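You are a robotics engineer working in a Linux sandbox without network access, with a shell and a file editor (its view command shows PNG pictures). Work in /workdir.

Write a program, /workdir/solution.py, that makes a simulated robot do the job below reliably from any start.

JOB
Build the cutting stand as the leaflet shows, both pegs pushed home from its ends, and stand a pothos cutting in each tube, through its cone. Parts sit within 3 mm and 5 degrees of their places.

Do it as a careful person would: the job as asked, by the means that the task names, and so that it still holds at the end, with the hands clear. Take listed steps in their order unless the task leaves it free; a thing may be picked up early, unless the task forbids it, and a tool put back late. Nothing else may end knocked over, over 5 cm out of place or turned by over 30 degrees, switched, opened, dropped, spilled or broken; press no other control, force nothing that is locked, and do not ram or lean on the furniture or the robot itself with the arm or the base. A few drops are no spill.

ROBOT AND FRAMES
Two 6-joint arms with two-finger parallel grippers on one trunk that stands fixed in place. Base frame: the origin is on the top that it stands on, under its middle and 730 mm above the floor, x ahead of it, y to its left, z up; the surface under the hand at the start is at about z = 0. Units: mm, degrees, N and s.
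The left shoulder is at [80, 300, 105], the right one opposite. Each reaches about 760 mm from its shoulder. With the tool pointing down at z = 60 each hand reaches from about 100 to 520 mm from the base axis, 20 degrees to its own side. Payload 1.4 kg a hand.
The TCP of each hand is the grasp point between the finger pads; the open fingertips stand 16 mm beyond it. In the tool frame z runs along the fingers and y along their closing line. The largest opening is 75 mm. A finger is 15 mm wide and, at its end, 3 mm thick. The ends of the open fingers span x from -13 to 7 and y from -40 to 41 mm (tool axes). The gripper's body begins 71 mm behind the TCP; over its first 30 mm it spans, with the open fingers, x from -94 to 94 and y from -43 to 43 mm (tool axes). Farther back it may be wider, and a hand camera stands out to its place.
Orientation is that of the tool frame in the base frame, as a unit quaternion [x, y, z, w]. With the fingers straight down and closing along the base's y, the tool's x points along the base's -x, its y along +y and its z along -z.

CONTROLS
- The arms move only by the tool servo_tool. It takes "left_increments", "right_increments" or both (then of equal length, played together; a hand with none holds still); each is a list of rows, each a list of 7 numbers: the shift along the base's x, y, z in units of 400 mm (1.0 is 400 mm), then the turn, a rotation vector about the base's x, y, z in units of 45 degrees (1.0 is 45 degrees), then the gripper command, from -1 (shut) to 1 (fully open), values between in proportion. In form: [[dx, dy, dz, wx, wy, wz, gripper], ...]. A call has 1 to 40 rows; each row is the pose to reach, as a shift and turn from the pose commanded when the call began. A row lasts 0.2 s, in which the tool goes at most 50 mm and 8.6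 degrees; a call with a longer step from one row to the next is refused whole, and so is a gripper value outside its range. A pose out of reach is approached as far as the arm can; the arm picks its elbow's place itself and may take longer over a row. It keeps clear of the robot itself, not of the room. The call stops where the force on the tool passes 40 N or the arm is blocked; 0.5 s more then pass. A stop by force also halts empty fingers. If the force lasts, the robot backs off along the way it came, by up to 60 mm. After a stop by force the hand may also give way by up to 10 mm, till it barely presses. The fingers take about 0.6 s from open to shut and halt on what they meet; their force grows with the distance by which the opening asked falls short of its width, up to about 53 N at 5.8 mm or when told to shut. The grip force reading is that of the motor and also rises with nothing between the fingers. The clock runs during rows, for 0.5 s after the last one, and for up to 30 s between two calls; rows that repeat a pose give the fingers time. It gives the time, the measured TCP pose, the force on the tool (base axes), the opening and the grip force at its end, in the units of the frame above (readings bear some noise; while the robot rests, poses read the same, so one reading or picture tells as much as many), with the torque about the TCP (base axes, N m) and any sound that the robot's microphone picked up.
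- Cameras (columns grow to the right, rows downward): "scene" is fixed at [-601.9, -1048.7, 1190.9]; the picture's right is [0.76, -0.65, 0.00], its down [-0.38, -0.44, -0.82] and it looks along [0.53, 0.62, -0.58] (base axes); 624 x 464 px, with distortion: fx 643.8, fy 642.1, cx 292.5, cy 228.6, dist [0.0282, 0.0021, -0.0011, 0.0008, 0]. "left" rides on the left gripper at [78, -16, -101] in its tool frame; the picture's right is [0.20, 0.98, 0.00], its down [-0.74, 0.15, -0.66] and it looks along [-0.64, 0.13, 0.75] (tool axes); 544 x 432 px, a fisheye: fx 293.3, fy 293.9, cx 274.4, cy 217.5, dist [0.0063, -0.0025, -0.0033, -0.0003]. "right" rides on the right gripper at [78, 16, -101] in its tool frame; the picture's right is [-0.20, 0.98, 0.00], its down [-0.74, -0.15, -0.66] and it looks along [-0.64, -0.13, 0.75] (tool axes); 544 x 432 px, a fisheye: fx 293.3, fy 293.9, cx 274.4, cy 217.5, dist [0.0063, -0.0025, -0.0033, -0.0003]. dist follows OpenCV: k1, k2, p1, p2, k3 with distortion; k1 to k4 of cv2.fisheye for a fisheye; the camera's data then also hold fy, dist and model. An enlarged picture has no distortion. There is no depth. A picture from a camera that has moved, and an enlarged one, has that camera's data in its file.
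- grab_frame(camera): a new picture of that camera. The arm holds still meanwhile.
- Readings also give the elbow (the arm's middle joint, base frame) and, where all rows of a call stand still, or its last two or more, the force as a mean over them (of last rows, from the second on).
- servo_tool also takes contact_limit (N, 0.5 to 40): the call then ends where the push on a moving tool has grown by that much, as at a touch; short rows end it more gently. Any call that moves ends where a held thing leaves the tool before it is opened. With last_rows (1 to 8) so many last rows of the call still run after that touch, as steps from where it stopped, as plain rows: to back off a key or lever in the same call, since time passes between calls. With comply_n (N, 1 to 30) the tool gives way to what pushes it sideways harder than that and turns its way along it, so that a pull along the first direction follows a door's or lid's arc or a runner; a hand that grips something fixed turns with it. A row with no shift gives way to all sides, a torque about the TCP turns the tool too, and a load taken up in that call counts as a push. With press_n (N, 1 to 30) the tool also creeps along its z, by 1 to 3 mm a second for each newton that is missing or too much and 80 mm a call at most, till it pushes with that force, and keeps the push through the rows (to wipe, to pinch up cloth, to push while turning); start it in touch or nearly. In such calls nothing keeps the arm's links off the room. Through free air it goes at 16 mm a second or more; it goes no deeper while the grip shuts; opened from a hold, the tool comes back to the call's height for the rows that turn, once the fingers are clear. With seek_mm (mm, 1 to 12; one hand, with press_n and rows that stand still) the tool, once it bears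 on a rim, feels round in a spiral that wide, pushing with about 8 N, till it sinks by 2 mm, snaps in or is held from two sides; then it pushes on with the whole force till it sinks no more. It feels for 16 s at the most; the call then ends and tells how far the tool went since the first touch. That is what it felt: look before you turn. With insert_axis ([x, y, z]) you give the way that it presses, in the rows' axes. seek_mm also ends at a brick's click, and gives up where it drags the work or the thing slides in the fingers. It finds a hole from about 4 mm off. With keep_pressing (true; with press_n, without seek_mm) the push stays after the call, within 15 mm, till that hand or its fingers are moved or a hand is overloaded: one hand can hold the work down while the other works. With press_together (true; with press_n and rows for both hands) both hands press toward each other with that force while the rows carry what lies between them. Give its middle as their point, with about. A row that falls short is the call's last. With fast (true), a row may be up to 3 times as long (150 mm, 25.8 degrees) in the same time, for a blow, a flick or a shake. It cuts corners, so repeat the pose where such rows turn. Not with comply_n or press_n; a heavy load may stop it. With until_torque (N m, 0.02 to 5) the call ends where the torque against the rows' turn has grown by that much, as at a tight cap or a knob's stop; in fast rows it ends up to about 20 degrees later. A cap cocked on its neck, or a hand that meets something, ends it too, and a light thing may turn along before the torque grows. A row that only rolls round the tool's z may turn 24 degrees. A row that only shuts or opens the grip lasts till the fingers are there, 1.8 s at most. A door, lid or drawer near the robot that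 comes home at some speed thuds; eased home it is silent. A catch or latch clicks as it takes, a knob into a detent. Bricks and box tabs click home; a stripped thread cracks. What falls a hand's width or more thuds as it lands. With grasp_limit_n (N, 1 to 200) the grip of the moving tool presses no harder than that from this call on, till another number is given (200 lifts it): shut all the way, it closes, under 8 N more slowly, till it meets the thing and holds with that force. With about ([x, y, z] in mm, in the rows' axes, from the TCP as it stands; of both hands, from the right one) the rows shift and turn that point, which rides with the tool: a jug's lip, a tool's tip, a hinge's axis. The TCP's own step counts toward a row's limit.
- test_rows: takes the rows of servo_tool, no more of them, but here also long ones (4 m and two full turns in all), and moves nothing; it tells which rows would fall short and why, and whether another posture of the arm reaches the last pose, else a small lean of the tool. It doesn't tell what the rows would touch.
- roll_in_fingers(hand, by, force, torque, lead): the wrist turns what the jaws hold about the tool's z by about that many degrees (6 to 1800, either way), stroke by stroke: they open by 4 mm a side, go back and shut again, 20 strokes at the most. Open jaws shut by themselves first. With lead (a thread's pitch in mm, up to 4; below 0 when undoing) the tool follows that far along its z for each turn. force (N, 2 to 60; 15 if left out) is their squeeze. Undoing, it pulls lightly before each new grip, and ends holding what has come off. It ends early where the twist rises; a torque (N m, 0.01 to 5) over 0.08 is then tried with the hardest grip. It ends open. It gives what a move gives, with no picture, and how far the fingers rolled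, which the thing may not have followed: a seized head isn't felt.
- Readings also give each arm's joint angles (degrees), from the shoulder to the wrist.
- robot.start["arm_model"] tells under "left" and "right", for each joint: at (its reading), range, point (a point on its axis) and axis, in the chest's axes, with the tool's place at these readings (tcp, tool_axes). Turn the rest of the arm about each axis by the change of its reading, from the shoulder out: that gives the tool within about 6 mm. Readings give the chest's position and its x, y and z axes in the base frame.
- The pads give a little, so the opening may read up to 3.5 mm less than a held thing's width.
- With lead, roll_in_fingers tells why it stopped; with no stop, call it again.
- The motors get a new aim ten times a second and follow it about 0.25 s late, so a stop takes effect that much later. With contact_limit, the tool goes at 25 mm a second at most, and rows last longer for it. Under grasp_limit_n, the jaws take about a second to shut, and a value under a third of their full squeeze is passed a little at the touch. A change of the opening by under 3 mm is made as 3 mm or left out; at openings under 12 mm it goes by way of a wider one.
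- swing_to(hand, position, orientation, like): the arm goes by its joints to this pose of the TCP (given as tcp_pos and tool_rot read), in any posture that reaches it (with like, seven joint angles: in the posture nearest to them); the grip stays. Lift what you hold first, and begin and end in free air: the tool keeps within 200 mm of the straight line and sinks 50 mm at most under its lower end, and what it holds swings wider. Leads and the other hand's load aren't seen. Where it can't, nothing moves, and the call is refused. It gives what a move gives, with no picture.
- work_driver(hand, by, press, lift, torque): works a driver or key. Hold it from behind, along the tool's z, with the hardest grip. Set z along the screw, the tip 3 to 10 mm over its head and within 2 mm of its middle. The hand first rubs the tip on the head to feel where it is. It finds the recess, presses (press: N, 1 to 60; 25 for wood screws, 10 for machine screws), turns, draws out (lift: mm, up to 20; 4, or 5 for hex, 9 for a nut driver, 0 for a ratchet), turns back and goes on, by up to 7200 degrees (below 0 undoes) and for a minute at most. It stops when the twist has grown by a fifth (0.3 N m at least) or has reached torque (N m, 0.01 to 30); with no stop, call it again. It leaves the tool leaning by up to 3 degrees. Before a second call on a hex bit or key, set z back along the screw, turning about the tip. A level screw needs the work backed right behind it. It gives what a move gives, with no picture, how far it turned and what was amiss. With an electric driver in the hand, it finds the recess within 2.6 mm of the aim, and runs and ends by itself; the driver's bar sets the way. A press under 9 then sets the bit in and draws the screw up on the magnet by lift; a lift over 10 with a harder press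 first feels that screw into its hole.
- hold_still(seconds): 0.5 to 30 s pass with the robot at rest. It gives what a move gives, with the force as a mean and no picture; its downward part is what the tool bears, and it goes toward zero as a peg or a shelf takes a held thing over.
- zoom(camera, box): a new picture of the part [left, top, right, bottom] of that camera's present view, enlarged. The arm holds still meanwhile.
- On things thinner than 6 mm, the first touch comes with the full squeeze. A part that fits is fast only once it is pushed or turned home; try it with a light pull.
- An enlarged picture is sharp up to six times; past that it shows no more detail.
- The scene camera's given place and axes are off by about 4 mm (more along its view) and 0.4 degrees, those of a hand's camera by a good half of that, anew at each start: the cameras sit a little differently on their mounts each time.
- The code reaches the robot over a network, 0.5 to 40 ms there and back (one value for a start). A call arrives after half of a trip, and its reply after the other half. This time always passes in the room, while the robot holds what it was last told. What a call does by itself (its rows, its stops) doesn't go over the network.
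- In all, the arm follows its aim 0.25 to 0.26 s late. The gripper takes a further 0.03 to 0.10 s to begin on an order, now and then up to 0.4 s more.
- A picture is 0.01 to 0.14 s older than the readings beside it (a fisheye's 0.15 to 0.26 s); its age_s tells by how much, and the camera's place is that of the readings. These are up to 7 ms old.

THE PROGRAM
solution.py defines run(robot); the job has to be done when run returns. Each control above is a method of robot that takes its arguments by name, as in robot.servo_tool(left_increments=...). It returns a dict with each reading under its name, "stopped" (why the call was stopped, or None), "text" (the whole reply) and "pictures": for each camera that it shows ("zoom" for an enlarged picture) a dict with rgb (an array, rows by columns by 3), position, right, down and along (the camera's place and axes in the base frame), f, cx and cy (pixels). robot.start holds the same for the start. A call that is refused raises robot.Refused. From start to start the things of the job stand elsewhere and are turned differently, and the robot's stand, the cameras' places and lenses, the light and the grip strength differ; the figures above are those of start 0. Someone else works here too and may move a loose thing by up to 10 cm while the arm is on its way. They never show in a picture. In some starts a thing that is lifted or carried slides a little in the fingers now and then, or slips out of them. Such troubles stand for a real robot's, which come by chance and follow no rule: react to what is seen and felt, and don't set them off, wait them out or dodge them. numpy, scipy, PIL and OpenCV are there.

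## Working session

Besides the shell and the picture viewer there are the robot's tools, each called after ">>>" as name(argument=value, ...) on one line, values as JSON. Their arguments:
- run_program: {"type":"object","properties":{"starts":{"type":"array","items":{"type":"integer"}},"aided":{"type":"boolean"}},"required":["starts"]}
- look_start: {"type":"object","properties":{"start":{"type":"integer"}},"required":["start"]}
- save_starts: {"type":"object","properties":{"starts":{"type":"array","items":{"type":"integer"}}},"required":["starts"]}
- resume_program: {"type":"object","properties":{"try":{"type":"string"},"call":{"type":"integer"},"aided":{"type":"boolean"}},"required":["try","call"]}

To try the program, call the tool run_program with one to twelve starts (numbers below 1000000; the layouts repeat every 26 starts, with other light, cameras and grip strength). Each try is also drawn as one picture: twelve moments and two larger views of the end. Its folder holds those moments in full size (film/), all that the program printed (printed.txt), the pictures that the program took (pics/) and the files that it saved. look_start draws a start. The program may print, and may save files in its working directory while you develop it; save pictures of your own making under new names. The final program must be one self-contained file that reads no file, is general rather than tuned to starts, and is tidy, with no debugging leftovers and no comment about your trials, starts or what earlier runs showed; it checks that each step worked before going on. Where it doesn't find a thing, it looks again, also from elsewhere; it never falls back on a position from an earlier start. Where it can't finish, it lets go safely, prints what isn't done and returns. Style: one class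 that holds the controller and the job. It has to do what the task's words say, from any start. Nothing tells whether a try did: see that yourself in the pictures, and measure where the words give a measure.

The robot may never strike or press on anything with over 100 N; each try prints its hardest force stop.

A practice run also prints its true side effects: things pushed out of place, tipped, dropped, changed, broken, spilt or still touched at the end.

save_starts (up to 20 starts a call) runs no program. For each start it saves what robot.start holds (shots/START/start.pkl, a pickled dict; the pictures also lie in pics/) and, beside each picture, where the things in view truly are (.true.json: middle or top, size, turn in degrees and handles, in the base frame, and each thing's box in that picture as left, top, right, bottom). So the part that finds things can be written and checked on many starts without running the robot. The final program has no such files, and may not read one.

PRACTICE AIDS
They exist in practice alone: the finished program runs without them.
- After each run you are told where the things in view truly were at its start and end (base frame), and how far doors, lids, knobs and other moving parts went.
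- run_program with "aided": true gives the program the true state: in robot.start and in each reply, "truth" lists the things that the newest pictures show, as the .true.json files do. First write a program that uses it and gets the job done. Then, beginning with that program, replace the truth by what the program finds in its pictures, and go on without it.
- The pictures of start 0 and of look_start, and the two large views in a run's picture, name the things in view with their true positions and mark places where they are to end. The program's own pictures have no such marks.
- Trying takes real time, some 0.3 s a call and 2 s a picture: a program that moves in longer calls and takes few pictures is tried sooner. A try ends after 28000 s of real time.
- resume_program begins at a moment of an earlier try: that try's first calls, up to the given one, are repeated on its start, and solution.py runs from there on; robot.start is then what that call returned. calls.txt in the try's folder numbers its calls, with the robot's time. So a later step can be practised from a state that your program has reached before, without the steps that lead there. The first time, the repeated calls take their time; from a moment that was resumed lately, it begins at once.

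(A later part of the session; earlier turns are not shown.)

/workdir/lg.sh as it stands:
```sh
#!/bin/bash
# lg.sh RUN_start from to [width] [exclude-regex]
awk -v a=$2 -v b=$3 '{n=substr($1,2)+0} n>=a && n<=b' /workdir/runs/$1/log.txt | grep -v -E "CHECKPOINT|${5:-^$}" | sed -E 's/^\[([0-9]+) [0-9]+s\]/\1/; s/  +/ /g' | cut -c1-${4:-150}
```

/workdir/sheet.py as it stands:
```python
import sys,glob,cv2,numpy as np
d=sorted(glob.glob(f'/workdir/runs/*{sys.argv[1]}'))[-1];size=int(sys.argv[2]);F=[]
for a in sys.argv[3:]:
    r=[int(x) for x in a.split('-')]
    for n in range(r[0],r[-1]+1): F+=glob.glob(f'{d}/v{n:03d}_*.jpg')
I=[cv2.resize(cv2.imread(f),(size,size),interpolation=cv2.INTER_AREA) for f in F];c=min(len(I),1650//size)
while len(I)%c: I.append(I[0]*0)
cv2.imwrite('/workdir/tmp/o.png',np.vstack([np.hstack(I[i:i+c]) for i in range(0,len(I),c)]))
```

```bash
cd /workdir && sed -n '2109,2452p' core.py
```

```text
    def hover(self, move, T):
        """Brings the open hand to where it begins its way to a grip at T."""
        self.set_fingers(move.hand, move.part.opening)
        self.go_to(move.hand, shift(*move.take.way) @ T)
        self.settle(move.hand, shift(*move.take.way) @ T, tries=1)

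    def close_in(self, move, T):
        """Takes the open fingers round a thing; fingertips that belong on the table are set down on it.

        A stem that is propped up by its leaf topples easily, so the finger that would raise it is brought the nearer.
        """
        hand, way = move.hand, unit(move.take.way)
        lowest = apply(T, hand_balls(hand, move.part.opening)[:, :3])[:, 2].min()
        propped = move.thing.kind == 'cutting' and 8 < apply(T, (0, 0, 8))[2] < 45
        for back, tolerance in ((20, 1.2), (12 if propped else 7 if lowest < 2 else 0, 1.0)):
            self.glide(hand, shift(*back * way) @ T, 30)
            self.settle(hand, shift(*back * way) @ T, tolerance, tries=3)
        if propped:
            toward = 0.4 * unit(move.thing.T[:3, 1] * (1, 1, 0)) + (0, 0, 1)
            self.follow(hand, self.reach(hand, T @ shift(y=np.array([0, 2.5]) * np.sign(T[:3, 1] @ toward))), 12)
        elif lowest < 2:
            self.glide(hand, shift(z=-lowest - 2) @ T, 12)

    def holds(self, move):
        return self.arms[move.hand].opening > 1.5 and self.reply[move.hand + '_finger_force'] > 0.4

    def holds_well(self, move):
        return self.holds(move) and -4.5 < self.arms[move.hand].opening - move.part.width < 2.5

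    def pinch(self, move):
        """Closes the fingers lightly on a stem, the more firmly the farther from its leaf.

        Under a force limit, the first touch would come with the full squeeze. So an opening just short of the stem's width is
        asked for, as often as it takes for the fingers to stop where they hold it.
        """
        hand, need = move.hand, np.interp(move.grip[2, 3], (60, 135), (3, 1.5))
        for count in range(24):
            self.set_fingers(hand, 4.7, grasp_limit_n=200)
            force = self.reply[hand + '_finger_force']
            if force > np.interp(count, (7, 15), (need, 1.1)) or force < 0.4 and self.arms[hand].opening < 4.6:
                return
            self.set_fingers(hand, self.rng.uniform(8.3, 11))

    def take(self, move):
        hand, thing, part, arm = move.hand, move.thing, move.part, self.arms[move.hand]
        self.hover(move, thing.T @ move.grip)
        if not self.find_again(hand, thing):
            thing.lost = True
            raise RuntimeError(f'the {thing.kind} is not where it was')
        if thing.seat is not None:
            return
        thing.lost = True
        self.close_in(move, thing.T @ move.grip)
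        self.pinch(move) if thing.kind == 'cutting' else self.set_fingers(hand, 0, grasp_limit_n=part.force)
        if not self.holds_well(move):
            self.let_go(hand, part.opening, move.take.way)
            raise RuntimeError(f'the fingers missed the {thing.kind}')
        off = untwist(inverse(self.tool(hand)) @ thing.T @ move.grip) * (1, 0, 1, 0, 1, 0)
        arm.held, arm.move, arm.grip = thing, move, twist(off) @ inverse(move.grip)
        thing.host, thing.views, thing.lost = None, None, False
        self.glide(hand, move.take.stations[-1] @ inverse(move.take.stations[0]) @ self.tool(hand))
        if not (self.check_grip(hand) or self.holds_well(move)):
            self.lose(hand)

    def let_go(self, hand, opening, way):
        self.arms[hand].held = None
        self.command(hand, np.tile(self.arms[hand].read, (2, 1)))
        self.set_fingers(hand, opening)
        self.glide(hand, shift(*way) @ self.tool(hand))
        self.settle(hand, self.tool(hand), tries=1)

    def release(self, move, T):
        """Lets go of a thing that should now rest at T, and looks whether it does."""
        thing = move.thing
        thing.T, thing.lost, thing.host = T, True, None if move.seat is None else self.board
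        self.let_go(move.hand, move.part.opening, move.leave.way)
        if thing.kind != 'cutting':
            self.find_again(move.hand, thing)
            thing.lost |= move.seat is not None and thing.seat is None and thing.kind != 'peg'

    def to_tool(self, move):
        """The tool's pose in the frame of the place that the held thing is to take; a cutting may take it with any roll."""
        T = move.turn @ inverse(self.arms[move.hand].grip)
        return turn('z', -untwist(T @ inverse(move.turn @ move.grip))[5]) @ T if move.thing.kind == 'cutting' else T

    def set_down(self, move):
        hand, place = move.hand, move.leave.stations[0]
        self.go_to(hand, move.leave.stations[-1] @ self.to_tool(move))
        self.check_grip(hand)
        T = place @ self.to_tool(move)
        self.glide(hand, shift(z=12) @ T)
        self.settle(hand, shift(z=12) @ T, 2)
        self.glide(hand, shift(z=-2) @ T, 15)
        move.thing.moves += 1
        self.release(move, toppled(move.thing.kind, place) @ move.turn)

    def as_held(self, move):
        """The one grip that the hand has, as a family, and the way it was come by."""
        grip = inverse(self.arms[move.hand].grip)
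        if move.thing.kind == 'cutting':
            grip = grip @ shift(y=apply(inverse(grip), (0, 0, grip[2, 3]))[1])
        part = Record(**{**vars(move.part), 'grips': grip[None], 'cost': np.zeros(1), 'symmetry': np.eye(4)[None], 'margin': -4})
        return part, {hand: Record(cost=np.array([0 if hand == move.hand else np.inf]), turn=np.eye(4)[None], way=[move.take.way],
                                   stations=move.take.stations) for hand in SIDE}

    def put_away(self, hand):
        """Sets down a thing that could not be brought to where it was meant to go; if nowhere else, then where it came from."""
        arm = self.arms[hand]
        move, thing = arm.move, arm.held
        self.back_out(move)
        part, takes = self.as_held(move)
        thing.T = move.take.stations[0].copy()
        moves = (self.places_for(thing, part, takes, rest) for rest in self.rests_for(thing))
        arm.move = next(filter(None, moves), Record(**{**vars(move), 'leave': move.take, 'turn': np.eye(4), 'seat': None}))
        self.set_down(arm.move)

    def rake(self, stroke):
        """Draws a thing along the table; it and the cuttings near its way have to be found anew."""
        hand, thing = stroke.hand, stroke.thing
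        poses = self.tool(hand, stroke.postures)
        self.set_fingers(hand, RAKE)
        self.go_to(hand, poses[0])
        self.follow(hand, stroke.postures[1:2], 30)
        self.settle(hand, poses[1])
        thing.T, thing.moves = stroke.T, thing.moves + 1
        for other in [thing] + [t for t in self.loose('cutting') if self.gap(t, self.solids([thing])) < 20]:
            other.lost, other.views = True, None
        self.follow(hand, self.reach(hand, shift(z=-2) @ poses[2:-2]), 20)
        self.follow(hand, stroke.postures[-2:], 30)

    # ------------------------------------------------------------ fitting

    def aim_at_seat(self, move, gap, x=0.0, y=0.0, tilt=0.0, push_x=0.0, push_y=0.0, push=0.0):
        """The postures for the held part so far short of its seat, with its foot so far aside, so tilted and so pushed.

        x and y run away from the wrist. A part that is deep in its hole swings about the rim.
        """
        kind, way, to_tool = move.thing.kind, ENTRIES[move.thing.kind], self.to_tool(move)
        sx, sy = np.where((inverse(way.frame) @ move.turn @ move.grip)[:2, 2] < 0, -1, 1)
        swing = np.degrees((way.depth - gap > 45) / np.maximum(way.depth - gap, 1))
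        aside = shift(sx * x, sy * y) @ turn('y', sx * (way.tilt[0] * tilt - swing * x)) @ turn('x', sy * (swing * y - way.tilt[1] * tilt))
        force = np.stack(np.broadcast_arrays(sx * push_x, sy * push_y, -push), -1) @ (self.board.T @ move.seat @ way.frame)[:3, :3].T
        poses = self.before_seat(kind, move.seat, gap, aside) @ to_tool
        return self.pressing(move.hand, poses, apply(inverse(to_tool), way.foot).mean(0), force)

    def left_to_go(self, move):
        return self.offset(move.thing, move.seat)[0]

    def line_up(self, move, *aim):
        """Brings the held part, in free air, exactly before its seat."""
        self.follow(move.hand, self.aim_at_seat(move, *np.transpose([aim])), 40)
        foot = apply(inverse(self.to_tool(move)), ENTRIES[move.thing.kind].foot)
        self.settle(move.hand, self.tool(move.hand, self.aim_at_seat(move, *aim)), 1.2, foot)

    def feel_in(self, move, error):
        """Sets the held part on the rim of its seat and slides it to where it drops in."""
        hand, way = move.hand, ENTRIES[move.thing.kind]
        rim, (x, y) = way.depth, way.slides[0, :2] + error
        self.line_up(move, rim + 10, x, y, 1)
        path = [(rim + 10, x, y, 1, 0, 0, 0), (rim - 1, x, y, 1, 0, 0, 0)]
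        for gap, (dx, dy, push_x, push_y) in zip(np.linspace(rim - 1, rim - 3, len(way.slides)), way.slides):
            path.append((gap, dx + error[0], dy + error[1], 1, push_x, push_y, way.push))
        path.append((rim - 6, 0, 0, 0.3, 0, 0, way.push / 2))
        self.follow(hand, self.aim_at_seat(move, *np.transpose(path)), way.speed)
        self.wiggle(hand, self.aim_at_seat(move, rim - 7, push=way.push / 2))
        return self.left_to_go(move) < rim - 4

    def push_in(self, move):
        """Works a part that has found its seat in all the way, with more force where it sticks."""
        hand, kind, way = move.hand, move.thing.kind, ENTRIES[move.thing.kind]
        gaps = np.linspace(way.depth - 7, way.last, int(np.ceil((way.depth - 7 - way.last) / 20)) + 1)
        for start, goal in zip(gaps, gaps[1:]):
            self.wiggle(hand, self.aim_at_seat(move, np.linspace(start, goal, len(GENTLE))))
            for push in way.push * np.arange(1, 4 if kind == 'peg' else 3):
                if self.left_to_go(move) > goal + (4 if goal > way.last else 1.5) or (goal == 0 and push == way.push):
                    self.wiggle(hand, self.aim_at_seat(move, max(goal, self.left_to_go(move) - 3), push=push))
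            if kind == 'rail':
                self.check_grip(hand)
        return self.left_to_go(move) < {'rail': 10, 'peg': 18.8}.get(kind, 3)

    def stir(self, move, goal):
        """Stirs a round part, under a light push, until it has sunk as far as the goal."""
        way = ENTRIES[move.thing.kind]
        for k in range(way.stirs):
            x, y = min(k * 1.5, 2 + k / 4) * np.array([np.cos(1.3 * k), np.sin(1.3 * k)])
            self.wiggle(move.hand, self.aim_at_seat(move, max(goal, self.left_to_go(move) - 3), x, y, 0, x / 6, y / 6, way.push), GENTLE[5:])
            if self.left_to_go(move) < goal + way.leeway[0] - 0.5:
                return True
        return False

    def lower_in(self, move, error):
        """Lowers a round part into its seat. A tube that is through the rail is never drawn back, as it could lift the rail."""
        hand, way, tube = move.hand, ENTRIES[move.thing.kind], move.thing.kind == 'tube'
        gaps = [way.depth + 8, *way.stops, way.last]
        self.line_up(move, gaps[0], *error)
        for start, goal in zip(gaps, gaps[1:]):
            self.follow(hand, self.aim_at_seat(move, np.linspace(start, goal, 8)), 25)
            if not self.stir(move, goal) and not (tube and self.left_to_go(move) < way.depth - 20):
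                return False
        self.wiggle(hand, self.aim_at_seat(move, max(way.last, self.left_to_go(move) - 3), push=way.push / 2), GENTLE[7:])
        return True

    def back_out(self, move):
        """Draws the held part out of its seat, if it is in or at it."""
        if move.seat is not None:
            (gap, aside), hover = self.offset(move.thing, move.seat), ENTRIES[move.thing.kind].depth + 12
            if gap < hover - 3 and aside < 40:
                out = (self.board.T @ move.seat @ ENTRIES[move.thing.kind].frame)[:3, 2]
                self.glide(move.hand, shift(*(hover - gap) * out) @ self.tool(move.hand), 25)

    def turn_anew(self, move):
        """Chooses again how and where a cutting goes in, if it has turned between the fingers."""
        if norm(untwist(self.arms[move.hand].grip @ move.grip)[3:]) < 12:
            return
        part, takes = self.as_held(move)
        seats = sorted(self.free_seats('cutting'), key=lambda seat: norm((seat - move.seat)[:3, 3]))
        better = self.cheapest(self.best_move(move.thing, part, takes, self.ways_to_seat(move.thing, part, seat, takes), seat) for seat in seats)
        if not better:
            raise RuntimeError('the cutting has turned too far between the fingers')
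        vars(move).update(vars(better))
        self.go_to(move.hand, move.leave.stations[-1] @ self.to_tool(move))

    def mount(self, move):
        kind, way = move.thing.kind, ENTRIES[move.thing.kind]
        for attempt in range(8):
            self.sight_seat(move, kind == 'rail' or attempt % 3 == 2)
            if kind == 'cutting':
                self.turn_anew(move)
            error = self.rng.normal(size=2) * min(attempt / 2, 1.2)
            if self.feel_in(move, error) and self.push_in(move) if len(way.slides) else self.lower_in(move, error):
                return self.release(move, self.before_seat(kind, move.seat, self.left_to_go(move) if kind == 'peg' else 0) @ move.turn)
            self.back_out(move)
        raise RuntimeError(f'the {kind} does not go into its seat')

    def stir_home(self, tube):
        """Takes hold of a tube that stands in its hole but beside its dimple, and stirs it in."""
        move = self.plan_direct(tube, self.nearest_seat(tube))
        if not move:
            raise RuntimeError('no hand can stir the tube home')
        move.take.stations = move.take.stations[:1]
        tube.mishaps += 1
        self.take(move)
        if self.arms[move.hand].held:
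            self.stir(move, 0)
            self.wiggle(move.hand, self.aim_at_seat(move, 0), GENTLE[7:])
            self.release(move, self.board.T @ move.seat @ move.turn)

    def squeeze_home(self, peg):
        """Squeezes a peg that sticks in its hole; the opening of the fingers tells whether its head has met the upright."""
        seat = self.nearest_seat(peg)
        stations = (self.board.T @ seat)[None]
        ways = {hand: self.access(hand, peg, SQUEEZE, stations, SQUEEZE.symmetry, usable, self.stand()) for hand, usable in self.usable(SQUEEZE).items()}
        move = self.best_move(peg, SQUEEZE, ways, ways)
        if not move:
            raise RuntimeError('no hand can squeeze the peg home')
        hand, way = move.hand, unit(move.take.way)
        self.hover(move, self.board.T @ seat @ move.grip)
        self.find_stand([self.look(hand, self.round_seat(seat))])
        T, peg.lost = self.board.T @ seat @ shift(x=min(20 - self.offset(peg, seat)[0], 0)) @ move.grip, True
        self.glide(hand, shift(*8 * way) @ T)
        self.settle(hand, shift(*8 * way) @ T, 1.0)
        self.wiggle(hand, self.reach(hand, shift(*np.outer(way, np.linspace(8, 0, len(GENTLE)))) @ T))
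        self.set_fingers(hand, 0, grasp_limit_n=200)
        self.set_fingers(hand, 0)
        home = abs(self.arms[hand].opening - SQUEEZE.width) < 1
        self.let_go(hand, SQUEEZE.opening, move.take.way)
        if not self.find_again(hand, peg):
            self.find_lost(peg)
        if home and peg.host is self.board:
            self.accept(peg)
        if peg.seat is None:
            peg.mishaps += 1
            raise RuntimeError('the peg is not home yet')

    # ------------------------------------------------------------ the job

    def advance(self, kind):
        """Does the next thing that a step needs."""
        holding, lost = [hand for hand in SIDE if self.arms[hand].held], [t for t in self.things if t.lost]
        if holding:
            return self.put_away(holding[0])
        if not self.board:
            return self.survey()
        if lost:
            return self.find_lost(lost[0])
        if not self.loose(kind):
            return self.take_stock()
        self.searching = False
        for thing in self.loose('peg', 'tube'):
            if thing.host is self.board:
                return self.squeeze_home(thing) if thing.kind == 'peg' else self.stir_home(thing)
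        move = self.next_move(kind, self.free_seats(kind))
        if not move:
            stroke = self.cheapest(self.plan_rake(thing) for thing in self.loose(kind) if not thing.host and thing.moves < MOST_MOVES)
            if not stroke:
                raise RuntimeError(f'no {kind} can be brought to its seat')
            return self.rake(stroke)
        move.thing.mishaps += 1
        self.take(move)
        if self.arms[move.hand].held:
            self.set_down(move) if move.seat is None else self.mount(move)
        move.thing.mishaps -= 1

    def step(self, kind):
        """Works at a step until all its seats are filled; False if troubles do not end."""
        troubles = 0
        for _ in range(12 * len(STEPS[kind]) + 20):
            if not self.free_seats(kind) or troubles > 6 + 2 * len(STEPS[kind]):
                break
            try:
                self.advance(kind)
            except Exception as trouble:
                troubles += 1
                print(f'{kind}: {trouble}')
        return not self.free_seats(kind)

    def lay_down(self, hand):
        """Lowers what the hand holds until it bears on something, and lets go."""
        arm = self.arms[hand]
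        a = self.solve(hand, shift(z=-np.arange(0, 600, 4)) @ self.tool(hand))
        a = a[:np.cumprod(self.slack(hand, a) > -1).sum()]
        gaps = self.clearance(hand, a, self.obstacles(hand), load=self.load(hand))
        self.follow(hand, a[:np.cumprod(gaps > 0).sum() + 1], 30)
        self.let_go(hand, arm.move.part.opening, (0, 0, HOVER))

    def finish(self):
        """Frees the hands and takes them clear of everything."""
        for hand, arm in self.arms.items():
            for action in (self.put_away, self.lay_down, self.park):
                try:
                    if arm.held or action == self.park:
                        action(hand)
                except Exception as trouble:
                    print(trouble)

    def work(self):
        done = all(self.step(kind) for kind in STEPS)
        self.finish()
        left = [f'{len(self.free_seats(kind))} x {kind}' for kind in STEPS if self.free_seats(kind)]
        print('The stand is built and the cuttings stand in it.' if done else 'Not done: ' + ', '.join(left))


def run(robot):
    Builder(robot).work()
```

```bash
cd /workdir && ./lg.sh 038_start236 791 1060 170 'left_to_go|green_share|locate stand' | awk '{ if ($2=="set_fingers" && $4!="4.7" && $4!="15" && $4!="22") next; print }' | head -90; python3 tmp/cg.py 038 2>&1 | tail -50 | cut -c1-170
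```

```text
791 fit_cutting 4 pic 197 score 0.61 [-0.3 1. -3. 0.3 0.2 2. ] (360.3,-97.6,20.8 yaw -76.6 tilt 6.3)
791 fit_cutting 4 pic 201 score 0.61 [-2. 3.7 -2.7 2.6 0.1 -1.7] (359.2,-99.0,20.9 yaw -75.7 tilt 6.3)
791 fit_cutting 4 pic 205 score 0.61 [-3.1 0.4 -3.4 0.5 2.2 3. ] (365.2,-106.6,20.0 yaw -78.3 tilt 3.1)
791 offset cutting22 gap -2.5 aside 13.4
791 find_lost === cutting22 SEATED host board (360.3,-97.6,20.8 yaw -76.6 tilt 6.3)
804 fit_cutting 4 pic 209 score 0.85 [-0.5 -0.2 -2.7 0.2 -0.2 -4.8] (553.2,442.1,18.0 yaw 23.2 tilt 95.7)
804 === take cutting20 (553.2,442.1,18.7 yaw 23.2 tilt 95.7) left[1] cost 10.2 RELAY (248.3,422.3,5.0 yaw 31.3 tilt 90.0) tcp [ 4. 13. 67.] lean 90 a [ -0. 50. 62. 51. -1
805 set_fingers left 15 -> 14.6 force 0.2
807 settle False [ 0. -1. 1.2] rot [-0.1 0. -0.2]
808 fit_cutting 6 pic 210 score 0.86 [-0.5 0.6 1.4 -0.2 -0. 1.3] (553.4,440.6,18.6 yaw 23.0 tilt 95.6)
812 settle False [-0.7 -0.9 -0.5] rot [ 0.1 0.1 -0.2]
815 settle True [0. 0.8 0.4] rot [-0.1 -0.1 0.1]
817 set_fingers left 4.7 -> 5.1 force 0.0
819 set_fingers left 4.7 -> 4.1 force 0.1
821 set_fingers left 15 -> 15.1 force 0.1
823 settle False [-0.2 0.7 1.5] rot [-0.1 -0.1 0.1]
823 === TROUBLE the fingers missed the cutting ['take', 'take']
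837 fit_cutting 4 pic 214 score 0.88 [ 3.1 -3.4 -0.5 -1.2 -1.3 5.2] (559.4,444.4,17.9 yaw 20.5 tilt 95.6)
837 find_lost === cutting20 loose host None (559.4,444.4,18.3 yaw 20.5 tilt 95.6)
850 fit_cutting 4 pic 218 score 0.80 [-0. -0.7 -1.5 -0.7 0.5 -2.6] (691.4,424.7,2.8 yaw -50.2 tilt 90.2)
850 === take cutting20 (559.4,444.4,18.3 yaw 20.5 tilt 95.6) left[1] cost 11.3 RELAY (332.7,230.6,5.0 yaw -176.7 tilt 90.0) tcp [ 5. 13. 67.] lean 90 a [ 0. 50. 62. 50. -
851 set_fingers left 15 -> 15.1 force 0.1
853 settle True [ 0.4 -0.5 0.9] rot [-0.2 -0.1 0.1]
854 fit_cutting 6 pic 219 score 0.90 [ 0.2 -0.4 0.5 0.5 -0.2 2.7] (559.7,444.0,18.9 yaw 19.6 tilt 96.1)
858 settle True [-0.8 -0.4 0.7] rot [-0. 0.1 -0. ]
860 settle True [ 0.1 -0.2 0.9] rot [ 0.2 -0.1 -0. ]
862 set_fingers left 4.7 -> 4.6 force 1.9
864 set_fingers left 4.7 -> 5.4 force 0.1
866 set_fingers left 4.7 -> 4.6 force 0.1
868 set_fingers left 4.7 -> 4.6 force 0.1
870 set_fingers left 4.7 -> 4.3 force 0.1
872 set_fingers left 15 -> 15.4 force 0.1
874 settle False [0.6 0.2 1.8] rot [-0.2 -0.2 0.1]
874 === TROUBLE the fingers missed the cutting ['take', 'take']
888 fit_cutting 4 pic 223 score 0.89 [ 1.6 -5.8 3.9 -0. 0.8 -2.6] (565.2,442.8,15.5 yaw 21.8 tilt 95.6)
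888 find_lost === cutting20 loose host None (565.2,442.8,18.2 yaw 21.8 tilt 95.6)
889 === take cutting20 (565.2,442.8,18.2 yaw 21.8 tilt 95.6) left[1] cost 11.4 RELAY (276.5,156.3,5.0 yaw -30.8 tilt 90.0) tcp [ 6. 12. 67.] lean 90 a [ 10. 50. 57. 60. -
890 set_fingers left 15 -> 15.4 force 0.1
892 settle True [0.6 0.1 0.9] rot [ 0.1 -0.3 -0.1]
893 fit_cutting 6 pic 224 score 0.90 [-1.9 -2. -0.2 -0.4 -0.2 0. ] (565.4,443.5,15.3 yaw 21.5 tilt 95.4)
895 settle True [ 0.1 -0.3 -1.1] rot [-0. -0. 0.1]
899 settle False [-0.8 -0.3 -3.2] rot [-0. 0.4 0. ]
901 set_fingers left 4.7 -> 5.1 force 1.3
903 set_fingers left 4.7 -> 4.6 force 4.3
905 fit_cutting 1 pic 225 score 0.55 [-0. 0. -2.3 -0.1 -8.8 -2.7] (557.1,442.1,59.0 yaw 17.0 tilt 104.0)
907 fit_cutting 1 pic 226 score 0.58 [-0. 0.1 -1.8 -0.1 -9.3 -2.9] (274.9,161.0,45.6 yaw -35.3 tilt 99.1)
909 settle True [-0.7 1.3 0.7] rot [0.1 0.1 0. ]
912 set_fingers left 15 -> 15.4 force 0.0
914 settle True [1.1 0.1 0.5] rot [ 0. -0.2 0.2]
914 set_down === cutting20 LOST host None (276.5,156.3,5.0 yaw -30.8 tilt 90.0)
930 fit_cutting 4 pic 230 score 0.92 [-2.3 -2.1 -3.8 1.6 0.7 13.1] (275.9,161.0,3.0 yaw -30.0 tilt 90.7)
930 find_lost === cutting20 loose host None (275.9,161.0,4.7 yaw -30.0 tilt 90.7)
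931 === take cutting20 (275.9,161.0,4.7 yaw -30.0 tilt 90.7) left[0] cost 6.3 seat -36 tcp [ 10. 9. 130.] lean 90 a [-66. 16. 112. 53. -0. 53.]
932 set_fingers left 22 -> 21.6 force 0.1
937 settle True [-0.3 0.7 0.2] rot [0.6 0.2 0. ]
938 fit_cutting 6 pic 231 score 0.92 [-1.9 -1.2 0.2 0.1 -0.5 -1.1] (275.8,160.8,3.0 yaw -30.7 tilt 91.1)
940 settle True [-0.1 0.1 -0.1] rot [ 0.1 0.1 -0. ]
942 settle True [ 0. -0.1 0.4] rot [ 0. 0.1 -0.1]
944 set_fingers left 4.7 -> 5.1 force 1.2
946 set_fingers left 4.7 -> 4.6 force 4.0
948 fit_cutting 1 pic 232 score 0.48 [ 0. 0. -1.7 -0. 0.7 -1. ] (273.9,163.8,38.0 yaw -31.7 tilt 91.9)
950 settle False [ 1. -0.7 -1.8] rot [0.2 0.2 0.3]
960 fit_cutting 3 pic 235 score 0.74 [ 3.2 2. 1.6 -1.2 -0. -3.2] (369.1,-41.7,154.7 yaw 88.9 tilt 1.1)
962 turn_anew seat -36.0 cost 6.3 turn -178
964 settle True [-0.5 -0.4 -0.5 -0.4 -0.6 -0.5] rot [ 0.1 0.1 -0. ]
979 set_fingers left 22 -> 21.6 force 0.0
981 settle True [-0.4 -0.3 0.9] rot [-0.1 -0.1 -0.1]
981 mount === cutting20 LOST host board (367.2,-37.8,22.8 yaw 91.5 tilt 0.1)
997 fit_cutting 4 pic 246 score 0.55 [ 0.9 2.2 -3.5 1.1 -1.9 0.1] (369.2,-29.2,20.0 yaw 86.7 tilt 5.2)
997 fit_cutting 4 pic 250 score 0.55 [ 1.9 3.3 -2.8 0.8 -2.3 4.8] (372.5,-37.9,20.4 yaw 101.2 tilt 4.9)
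997 fit_cutting 4 pic 254 score 0.55 [ 3.1 0.4 -4.6 2.4 -1. -2.8] (366.5,-33.1,18.8 yaw 88.9 tilt 3.3)
997 offset cutting20 gap -3.3 aside 8.6
997 find_lost === cutting20 SEATED host board (369.2,-29.2,20.0 yaw 86.7 tilt 5.2)
998 === take cutting23 (691.4,424.7,3.2 yaw -50.2 tilt 90.2) left[0] cost 11.0 RELAY (370.3,475.7,5.0 yaw -19.2 tilt 90.0) tcp [-11. 10. 151.] lean 60 a [ -0. 44. 70. 42.
999 set_fingers left 22 -> 21.6 force 0.1
1002 settle False [-0.9 -0.8 0.9] rot [ 0. 0. -0.]
1003 fit_cutting 6 pic 255 score 0.86 [ 0.9 -0.7 0.3 0.5 0.8 3.5] (691.0,424.7,3.3 yaw -49.0 tilt 91.1)
1006 settle True [ 0.6 0.2 -0.1] rot [ 0.1 -0.2 -0. ]
1010 settle False [ 1.3 -0.8 -0.3] rot [-0. -0.3 -0. ]
1012 set_fingers left 4.7 -> 5.1 force 0.1
1014 set_fingers left 4.7 -> 4.3 force 0.1
1016 set_fingers left 22 -> 22.4 force 0.1
1018 settle True [-0.7 0.3 -0.7] rot [-0.1 0.1 0. ]
1018 === TROUBLE the fingers missed the cutting ['take', 'take']
1032 fit_cutting 4 pic 259 score 0.86 [ 4.2 0.2 1.9 0.2 -0.7 10.7] (692.1,420.6,2.2 yaw -50.2 tilt 90.8)
1032 find_lost === cutting23 loose host None (692.1,420.6,4.8 yaw -50.2 tilt 90.8)
1033 === take cutting23 (692.1,420.6,4.8 yaw -50.2 tilt 90.8) left[0] cost 12.4 RELAY (251.9,104.9,5.0 yaw -178.1 tilt 90.0) tcp [ -9. 12. 139.] lean 60 a [ 0. 46. 67. 42
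1034 set_fingers left 22 -> 22.4 force 0.1
1036 settle True [-0.3 -0.1 0.5] rot [ 0.1 -0.1 -0.1]
1037 fit_cutting 6 pic 260 score 0.88 [ 1.2 -2.1 -0.1 -0.1 -0.6 -0.3] (692.3,420.6,1.8 yaw -50.9 tilt 90.3)
038/243 1122 t80 roll -40 f0 s 145 h 28 tip 13.1 L 60 topple-side-up  -0 low  13 leafgap 10 n1 
038/245  757 t3 roll -86 f0 s 138 h142 tip 10.7 L 60 topple-side-up  -0 low 130 leafgap  5 n2 
038/234  934 t79 roll -51 f0 s 129 h 26 tip  9.1 L 75 topple-side-up   0 low  16 leafgap  9 n1 
038/241  200 t86 roll -45 f0 s 128 h 35 tip 12.7 L 90 topple-side-up   0 low  22 leafgap 25 n1 
038/243  681 t85 roll   7 f0 s 141 h 15 tip  8.6 L 60 topple-side-up   0 low   5 leafgap 12 n1 
038/241 1387 t84 roll   7 f0 s 127 h 16 tip 15.9 L120 topple-side-up   0 low  -2 leafgap 16 n1 
038/241 1427 t80 roll -47 f0 s 130 h 27 tip  9.9 L 75 topple-side-up   0 low  16 leafgap  5 n1 
038/244 1732 t8 roll  29 f0 s 147 h166 tip  3.5 L105 topple-side-up   1 low  68 leafgap  7 n4 
038/241  678 t79 roll -51 f0 s 145 h 31 tip 14.0 L 60 topple-side-up  14 low  11 leafgap  9 n1 
038/245  968 t80 roll -38 f0 s 144 h 27 tip 11.0 L 60 topple-side-up  14 low  12 leafgap  9 n2 
038/242  799 t78 roll -40 f0 s 130 h 25 tip  3.4 L 75 topple-side-up  14 low  18 leafgap 12 n1 
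038/242  198 t86 roll -45 f0 s 143 h 37 tip 13.7 L 75 topple-side-up  15 low  18 leafgap 12 n1 
038/243  885 t84 roll   1 f0 s 130 h 17 tip  7.5 L 90 topple-side-up  15 low   6 leafgap  8 n2 
038/239  959 t85 roll   5 f0 s 147 h 16 tip  8.9 L 60 topple-side-up  15 low   2 leafgap  9 n2 MISS
038/245  910 t85 roll   5 f0 s 139 h 15 tip -0.0 L 60 topple-side-up  15 low   8 leafgap 13 n1 
038/239  189 t86 roll -43 f0 s 143 h 36 tip 11.0 L 60 topple-side-up  15 low  21 leafgap 10 n1 
038/244  969 t85 roll   7 f1 s 144 h 15 tip  3.1 L 90 topple-side-up  22 low   7 leafgap  0 n5 MISS
038/245  708 t85 roll   8 f1 s 144 h 14 tip -1.9 L 90 topple-side-up  23 low  13 leafgap  3 n2 MISS
038/234  798 t79 roll -42 f0 s 129 h 25 tip 10.2 L 90 topple-side-up  30 low   8 leafgap 13 n1 
038/234 1007 t84 roll   4 f0 s 140 h 16 tip -5.2 L 60 topple-side-up  30 low  13 leafgap 10 n3 MISS
038/245  832 t85 roll   6 f0 s 142 h 15 tip  2.2 L 60 topple-side-up  45 low   3 leafgap 10 n2 
038/244 1019 t84 roll   8 f0 s 131 h 17 tip  3.7 L 90 topple-side-up  45 low   6 leafgap  6 n1 
038/237 1061 t84 roll   5 f0 s 134 h 16 tip -2.6 L 90 topple-side-up  45 low  11 leafgap 11 n2 
038/243 1045 t85 roll   6 f0 s 131 h 14 tip  0.8 L 90 topple-side-up  59 low  -5 leafgap  7 n6 
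038/234  876 t84 roll   7 f0 s 125 h 14 tip  4.6 L 90 topple-side-up  59 low  -0 leafgap  6 n2 
038/239  885 t84 roll   5 f0 s 133 h 15 tip  1.2 L 90 topple-side-up  59 low   2 leafgap  7 n1 
038/235  808 t84 roll   6 f0 s 132 h 17 tip  2.9 L 90 topple-side-up  60 low   2 leafgap  4 n1 
038/237  984 t91 roll  34 f1 s 145 h  4 tip  3.2 L 90 topple-side-up  -7 low  -1 leafgap  2 n1 
038/236 1033 t91 roll  52 f0 s 127 h  1 tip -6.7 L 60 topple-side-up  -0 low   3 leafgap 20 n3 MISS
038/245 1223 t91 roll  46 f0 s 139 h  2 tip  0.2 L 90 topple-side-up  -0 low   2 leafgap 15 n1 
038/237  898 t91 roll  43 f0 s 130 h  2 tip  2.9 L 90 topple-side-up  -0 low  -2 leafgap  8 n1 
038/237 1127 t91 roll  48 f0 s 145 h  1 tip  0.8 L 90 topple-side-up  -0 low   1 leafgap 11 n2 
038/236  998 t90 roll  45 f0 s 137 h  1 tip -8.0 L 60 topple-side-up  -0 low   4 leafgap 15 n2 MISS
038/245 1122 t91 roll  45 f0 s 130 h  2 tip  1.0 L 90 topple-side-up  -0 low   1 leafgap 10 n2 
038/236  931 t91 roll  44 f0 s 131 h  1 tip -0.3 L 90 topple-side-up  -0 low   1 leafgap 11 n2 
038/242  876 t92 roll  43 f0 s 131 h  1 tip -1.5 L 90 topple-side-up  -0 low   2 leafgap 10 n1 MISS
038/234 1044 t90 roll  41 f0 s 143 h  2 tip -3.3 L 60 topple-side-up  -0 low   2 leafgap 11 n1 
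038/235  922 t100 roll  54 f0 s 131 h  7 tip  1.7 L 90 topple-side-up   0 low   4 leafgap 23 n2 
038/235 1308 t90 roll  45 f0 s 133 h  3 tip  4.5 L 90 topple-side-up   0 low  -1 leafgap  5 n2 
038/235  964 t91 roll  39 f0 s 130 h  2 tip  3.0 L 90 topple-side-up   0 low  -1 leafgap  8 n1 
038/242  907 t90 roll  46 f0 s 144 h  1 tip -2.8 L 75 topple-side-up   0 low   2 leafgap 11 n1 
038/237 1168 t91 roll  47 f0 s 129 h  2 tip  1.8 L 90 topple-side-up   0 low   0 leafgap  9 n1 
038/240  366 t90 roll  45 f0 s 144 h  1 tip  2.2 L 75 topple-side-up   0 low  -3 leafgap 10 n1 
038/245 1261 t90 roll  45 f0 s 130 h  4 tip  3.4 L 90 topple-side-up   0 low   0 leafgap  6 n4 
038/239  992 t92 roll  49 f0 s 129 h  3 tip -3.6 L 60 topple-side-up   1 low   2 leafgap 20 n1 
038/245 1056 t90 roll  44 f1 s  41 h  0 tip -8.5 L 60 topple-side-up   7 low   2 leafgap  7 n13 
038/244 1224 t89 roll  44 f1 s 148 h  2 tip  1.4 L105 topple-side-up   7 low  -2 leafgap  6 n1 
038/236  889 t96 roll  48 f1 s  67 h  9 tip -3.9 L 90 topple-side-up  16 low  10 leafgap 79 n2 
038/236  804 t96 roll  49 f1 s  64 h 12 tip  4.1 L 90 topple-side-up  22 low   4 leafgap 40 n2 MISS
038/236  850 t96 roll  43 f1 s  68 h 12 tip  2.8 L 90 topple-side-up  22 low   4 leafgap 39 n5 MISS
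```

```bash
cd /workdir && cat tmp/cg.py | head -50 && sed -n '/    def access/,/    def usable/p' core.py
```

```text
import re,glob,sys
from ds import *
rows=[]
for f in sorted(sum([glob.glob(f'/workdir/runs/{r}_*/log.txt') for r in sys.argv[1:]],[])):
    L=open(f).read().split('\n')
    I=[i for i,l in enumerate(L) if '=== take' in l]+[len(L)]
    for i,j in zip(I,I[1:]):
        if 'take cutting' not in L[i]: continue
        cp=[l for l in L[:i] if 'CHECKPOINT' in l][-1].split()[-1]
        m=re.search(r'\[(\d+) .*take cutting(\d+).*tilt ([\d.]+)\) (\w+)\[(\d)\].*tcp \[(.*?)\] lean (\d+) a \[(.*?)\]',L[i])
        ser=int(m[2]);hand=m[4]
        # pose from the last kept cutting fit before the first closing
        B=L[i:j];k=[n for n,l in enumerate(B) if re.search(r'set_fingers \w+ 4\.[47] ',l)]
        if not k: continue
        pics=[int(re.search(r'pic (\d+)',l)[1]) for l in B[:k[0]] if 'fit_cutting' in l]
        if not pics: continue
        try: T=pickle.load(open(f.replace('log.txt',f'k{pics[-1]:03d}.pkl'),'rb'))[3][3][0]
        except Exception as e: continue
        try: d=pickle.load(open(f'/workdir/state/{cp}.pkl','rb'))[1]
        except Exception: continue
        tcp=np.array(m[6].split(),float);a=np.array(m[8].split(),float);G=frames(d['arms'][hand].foot,a)[-1]
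        P=[re.search(r'-> ([\d.]+) force ([\d.]+)',B[n]).groups() for n in k]
        tr=[l.split('TROUBLE')[1].split('[')[0][:24] for l in B if 'TROUBLE' in l]
        miss=bool(tr) and 'missed' in tr[0]
        side=unit(np.cross(T[:3,2],(0,0,1)));leafside=np.sign(side@T[:3,1]);top=-leafside*side  # toppling direction
        y=G[:3,1]*np.sign(G[:3,1]@top)  # closing axis toward the topple side
        roll=np.degrees(np.arctan2(T[2,1],abs(T[2,0])))
        z=tcp[2];loc=inverse(G)@T
        # where the stem crosses the pads' middle (x=0)
        s=-loc[0,3]/loc[0,2];p=apply(loc,(0,0,s));h=apply(T,(0,0,s))[2]
        op=22 if m[5]=='0' else 15
        F=hand_balls(hand,op);pts=apply(inverse(T)@G,F[:,:3]);lg=min((distance(sd,pts)-F[:,3]).min() for sd in SHAPES['cutting'].solids[1:])
        low=apply(G,F[:,:3])[:,2].min()
        rows.append((np.degrees(np.arcsin(y[2])),f"{f.split('/')[3][:3]}/{f.split('start')[1][:3]} {m[1]:>4} t{float(m[3]):.0f} roll{roll:4.0f} f{m[5]} s{s:4.0f} h{h:3.0f} tip{16-p[2]:5.1f} L{m[7]:>3} topple-side-up{np.degrees(np.arcsin(y[2])):4.0f} low{low:4.0f} leafgap{lg:3.0f} n{len(P)} {'MISS' if miss else ''}",float(m[3])))
for r in sorted(rows,key=lambda r:(r[2]>87.5,r[0])): print(r[1])
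    def access(self, hand, thing, part, stations, turns, usable, hosts, ignored=(), turn_costs=None):
        """For each grip: what it costs to hold the thing, best turned, at all stations; and the open hand's way from the first."""
        grip, turned = grid(np.flatnonzero(usable), np.arange(len(turns))).T
        local = turns[turned] @ part.grips[grip]
        poses = stations[0] @ local
        others = self.obstacles(hand, [thing, *hosts, *ignored], True)
        fingers = hand_balls(hand, part.opening)

        def cost_at(poses):
            _, first, back = np.unique(poses.reshape(-1, 16).round(1) + 0, axis=0, return_index=True, return_inverse=True)
            a = self.solve(hand, poses[first])
            slack, cost = self.slack(hand, a), np.full(len(a), np.inf)
            low = apply(poses[first], fingers[:, :3])[..., 2].min(1)
            i = np.flatnonzero((slack > 1.5) & (low > -0.3))
            near = self.clearance(hand, a[i], self.solids(hosts), part.opening, floor=-1.5, far=6)
            i, near = i[near > 1], near[near > 1]
            gap = self.clearance(hand, a[i], others, part.opening, floor=-20, far=20)
            cost[i] = np.where(gap > -2, 150 / np.maximum(gap + 5, 1) ** 2 + 1.5 / near + 8 / slack[i] + 0.01 * abs(a[i, 4]), np.inf)
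            return cost[back.ravel()]

        def clear_of_thing(local):
            points = apply(local, fingers[:, :3]).reshape(-1, 3)
            gaps = np.min([distance(s, points) for s in SHAPES[thing.kind].solids], 0)
            return (gaps.reshape(len(local), -1) - fingers[:, 3]).min(1) > part.margin

        cost = np.zeros(len(poses))
        for station in stations:
            i = np.flatnonzero(np.isfinite(cost))
            cost[i] = np.maximum(cost[i], cost_at(station @ local[i])) if len(i) else 0
        best, ways = np.full(len(poses), np.inf), np.zeros((len(poses), 3))
        for back, up, along, length, extra in RETREATS:
            way = length * unit(up * np.eye(3)[2] + poses[:, :3, :3] @ (along, 0, -back))
            total = np.where(best > cost + extra + 1, cost + extra, np.inf)
            for share in (1, 0.6, 0.3, 0):
                i = np.flatnonzero(np.isfinite(total))
                if len(i):
                    away = shift(*(share * way[i]).T) @ poses[i]
                    clear = clear_of_thing(inverse(stations[0] @ turns[turned[i]]) @ away)
                    total[i] += np.where(clear, cost_at(away) / 5 if share else 0, np.inf)
            ways[total < best], best = way[total < best], np.minimum(best, total)
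        best += min(thing.mishaps, 3) * self.rng.uniform(0, 1, len(best)) + (0 if turn_costs is None else turn_costs[turned])
        out = Record(cost=np.full(len(usable), np.inf), turn=np.zeros((len(usable), 4, 4)), way=np.zeros((len(usable), 3)), stations=stations)
        order = np.argsort(-best)
        out.cost[grip[order]], out.turn[grip[order]], out.way[grip[order]] = best[order], turns[turned[order]], ways[order]
        return out

    def usable(self, part, ways=None):
```

```bash
cd /workdir && python3 sheet.py 038_start236 530 210 255 260 256-258
```

```text
(no output)
```

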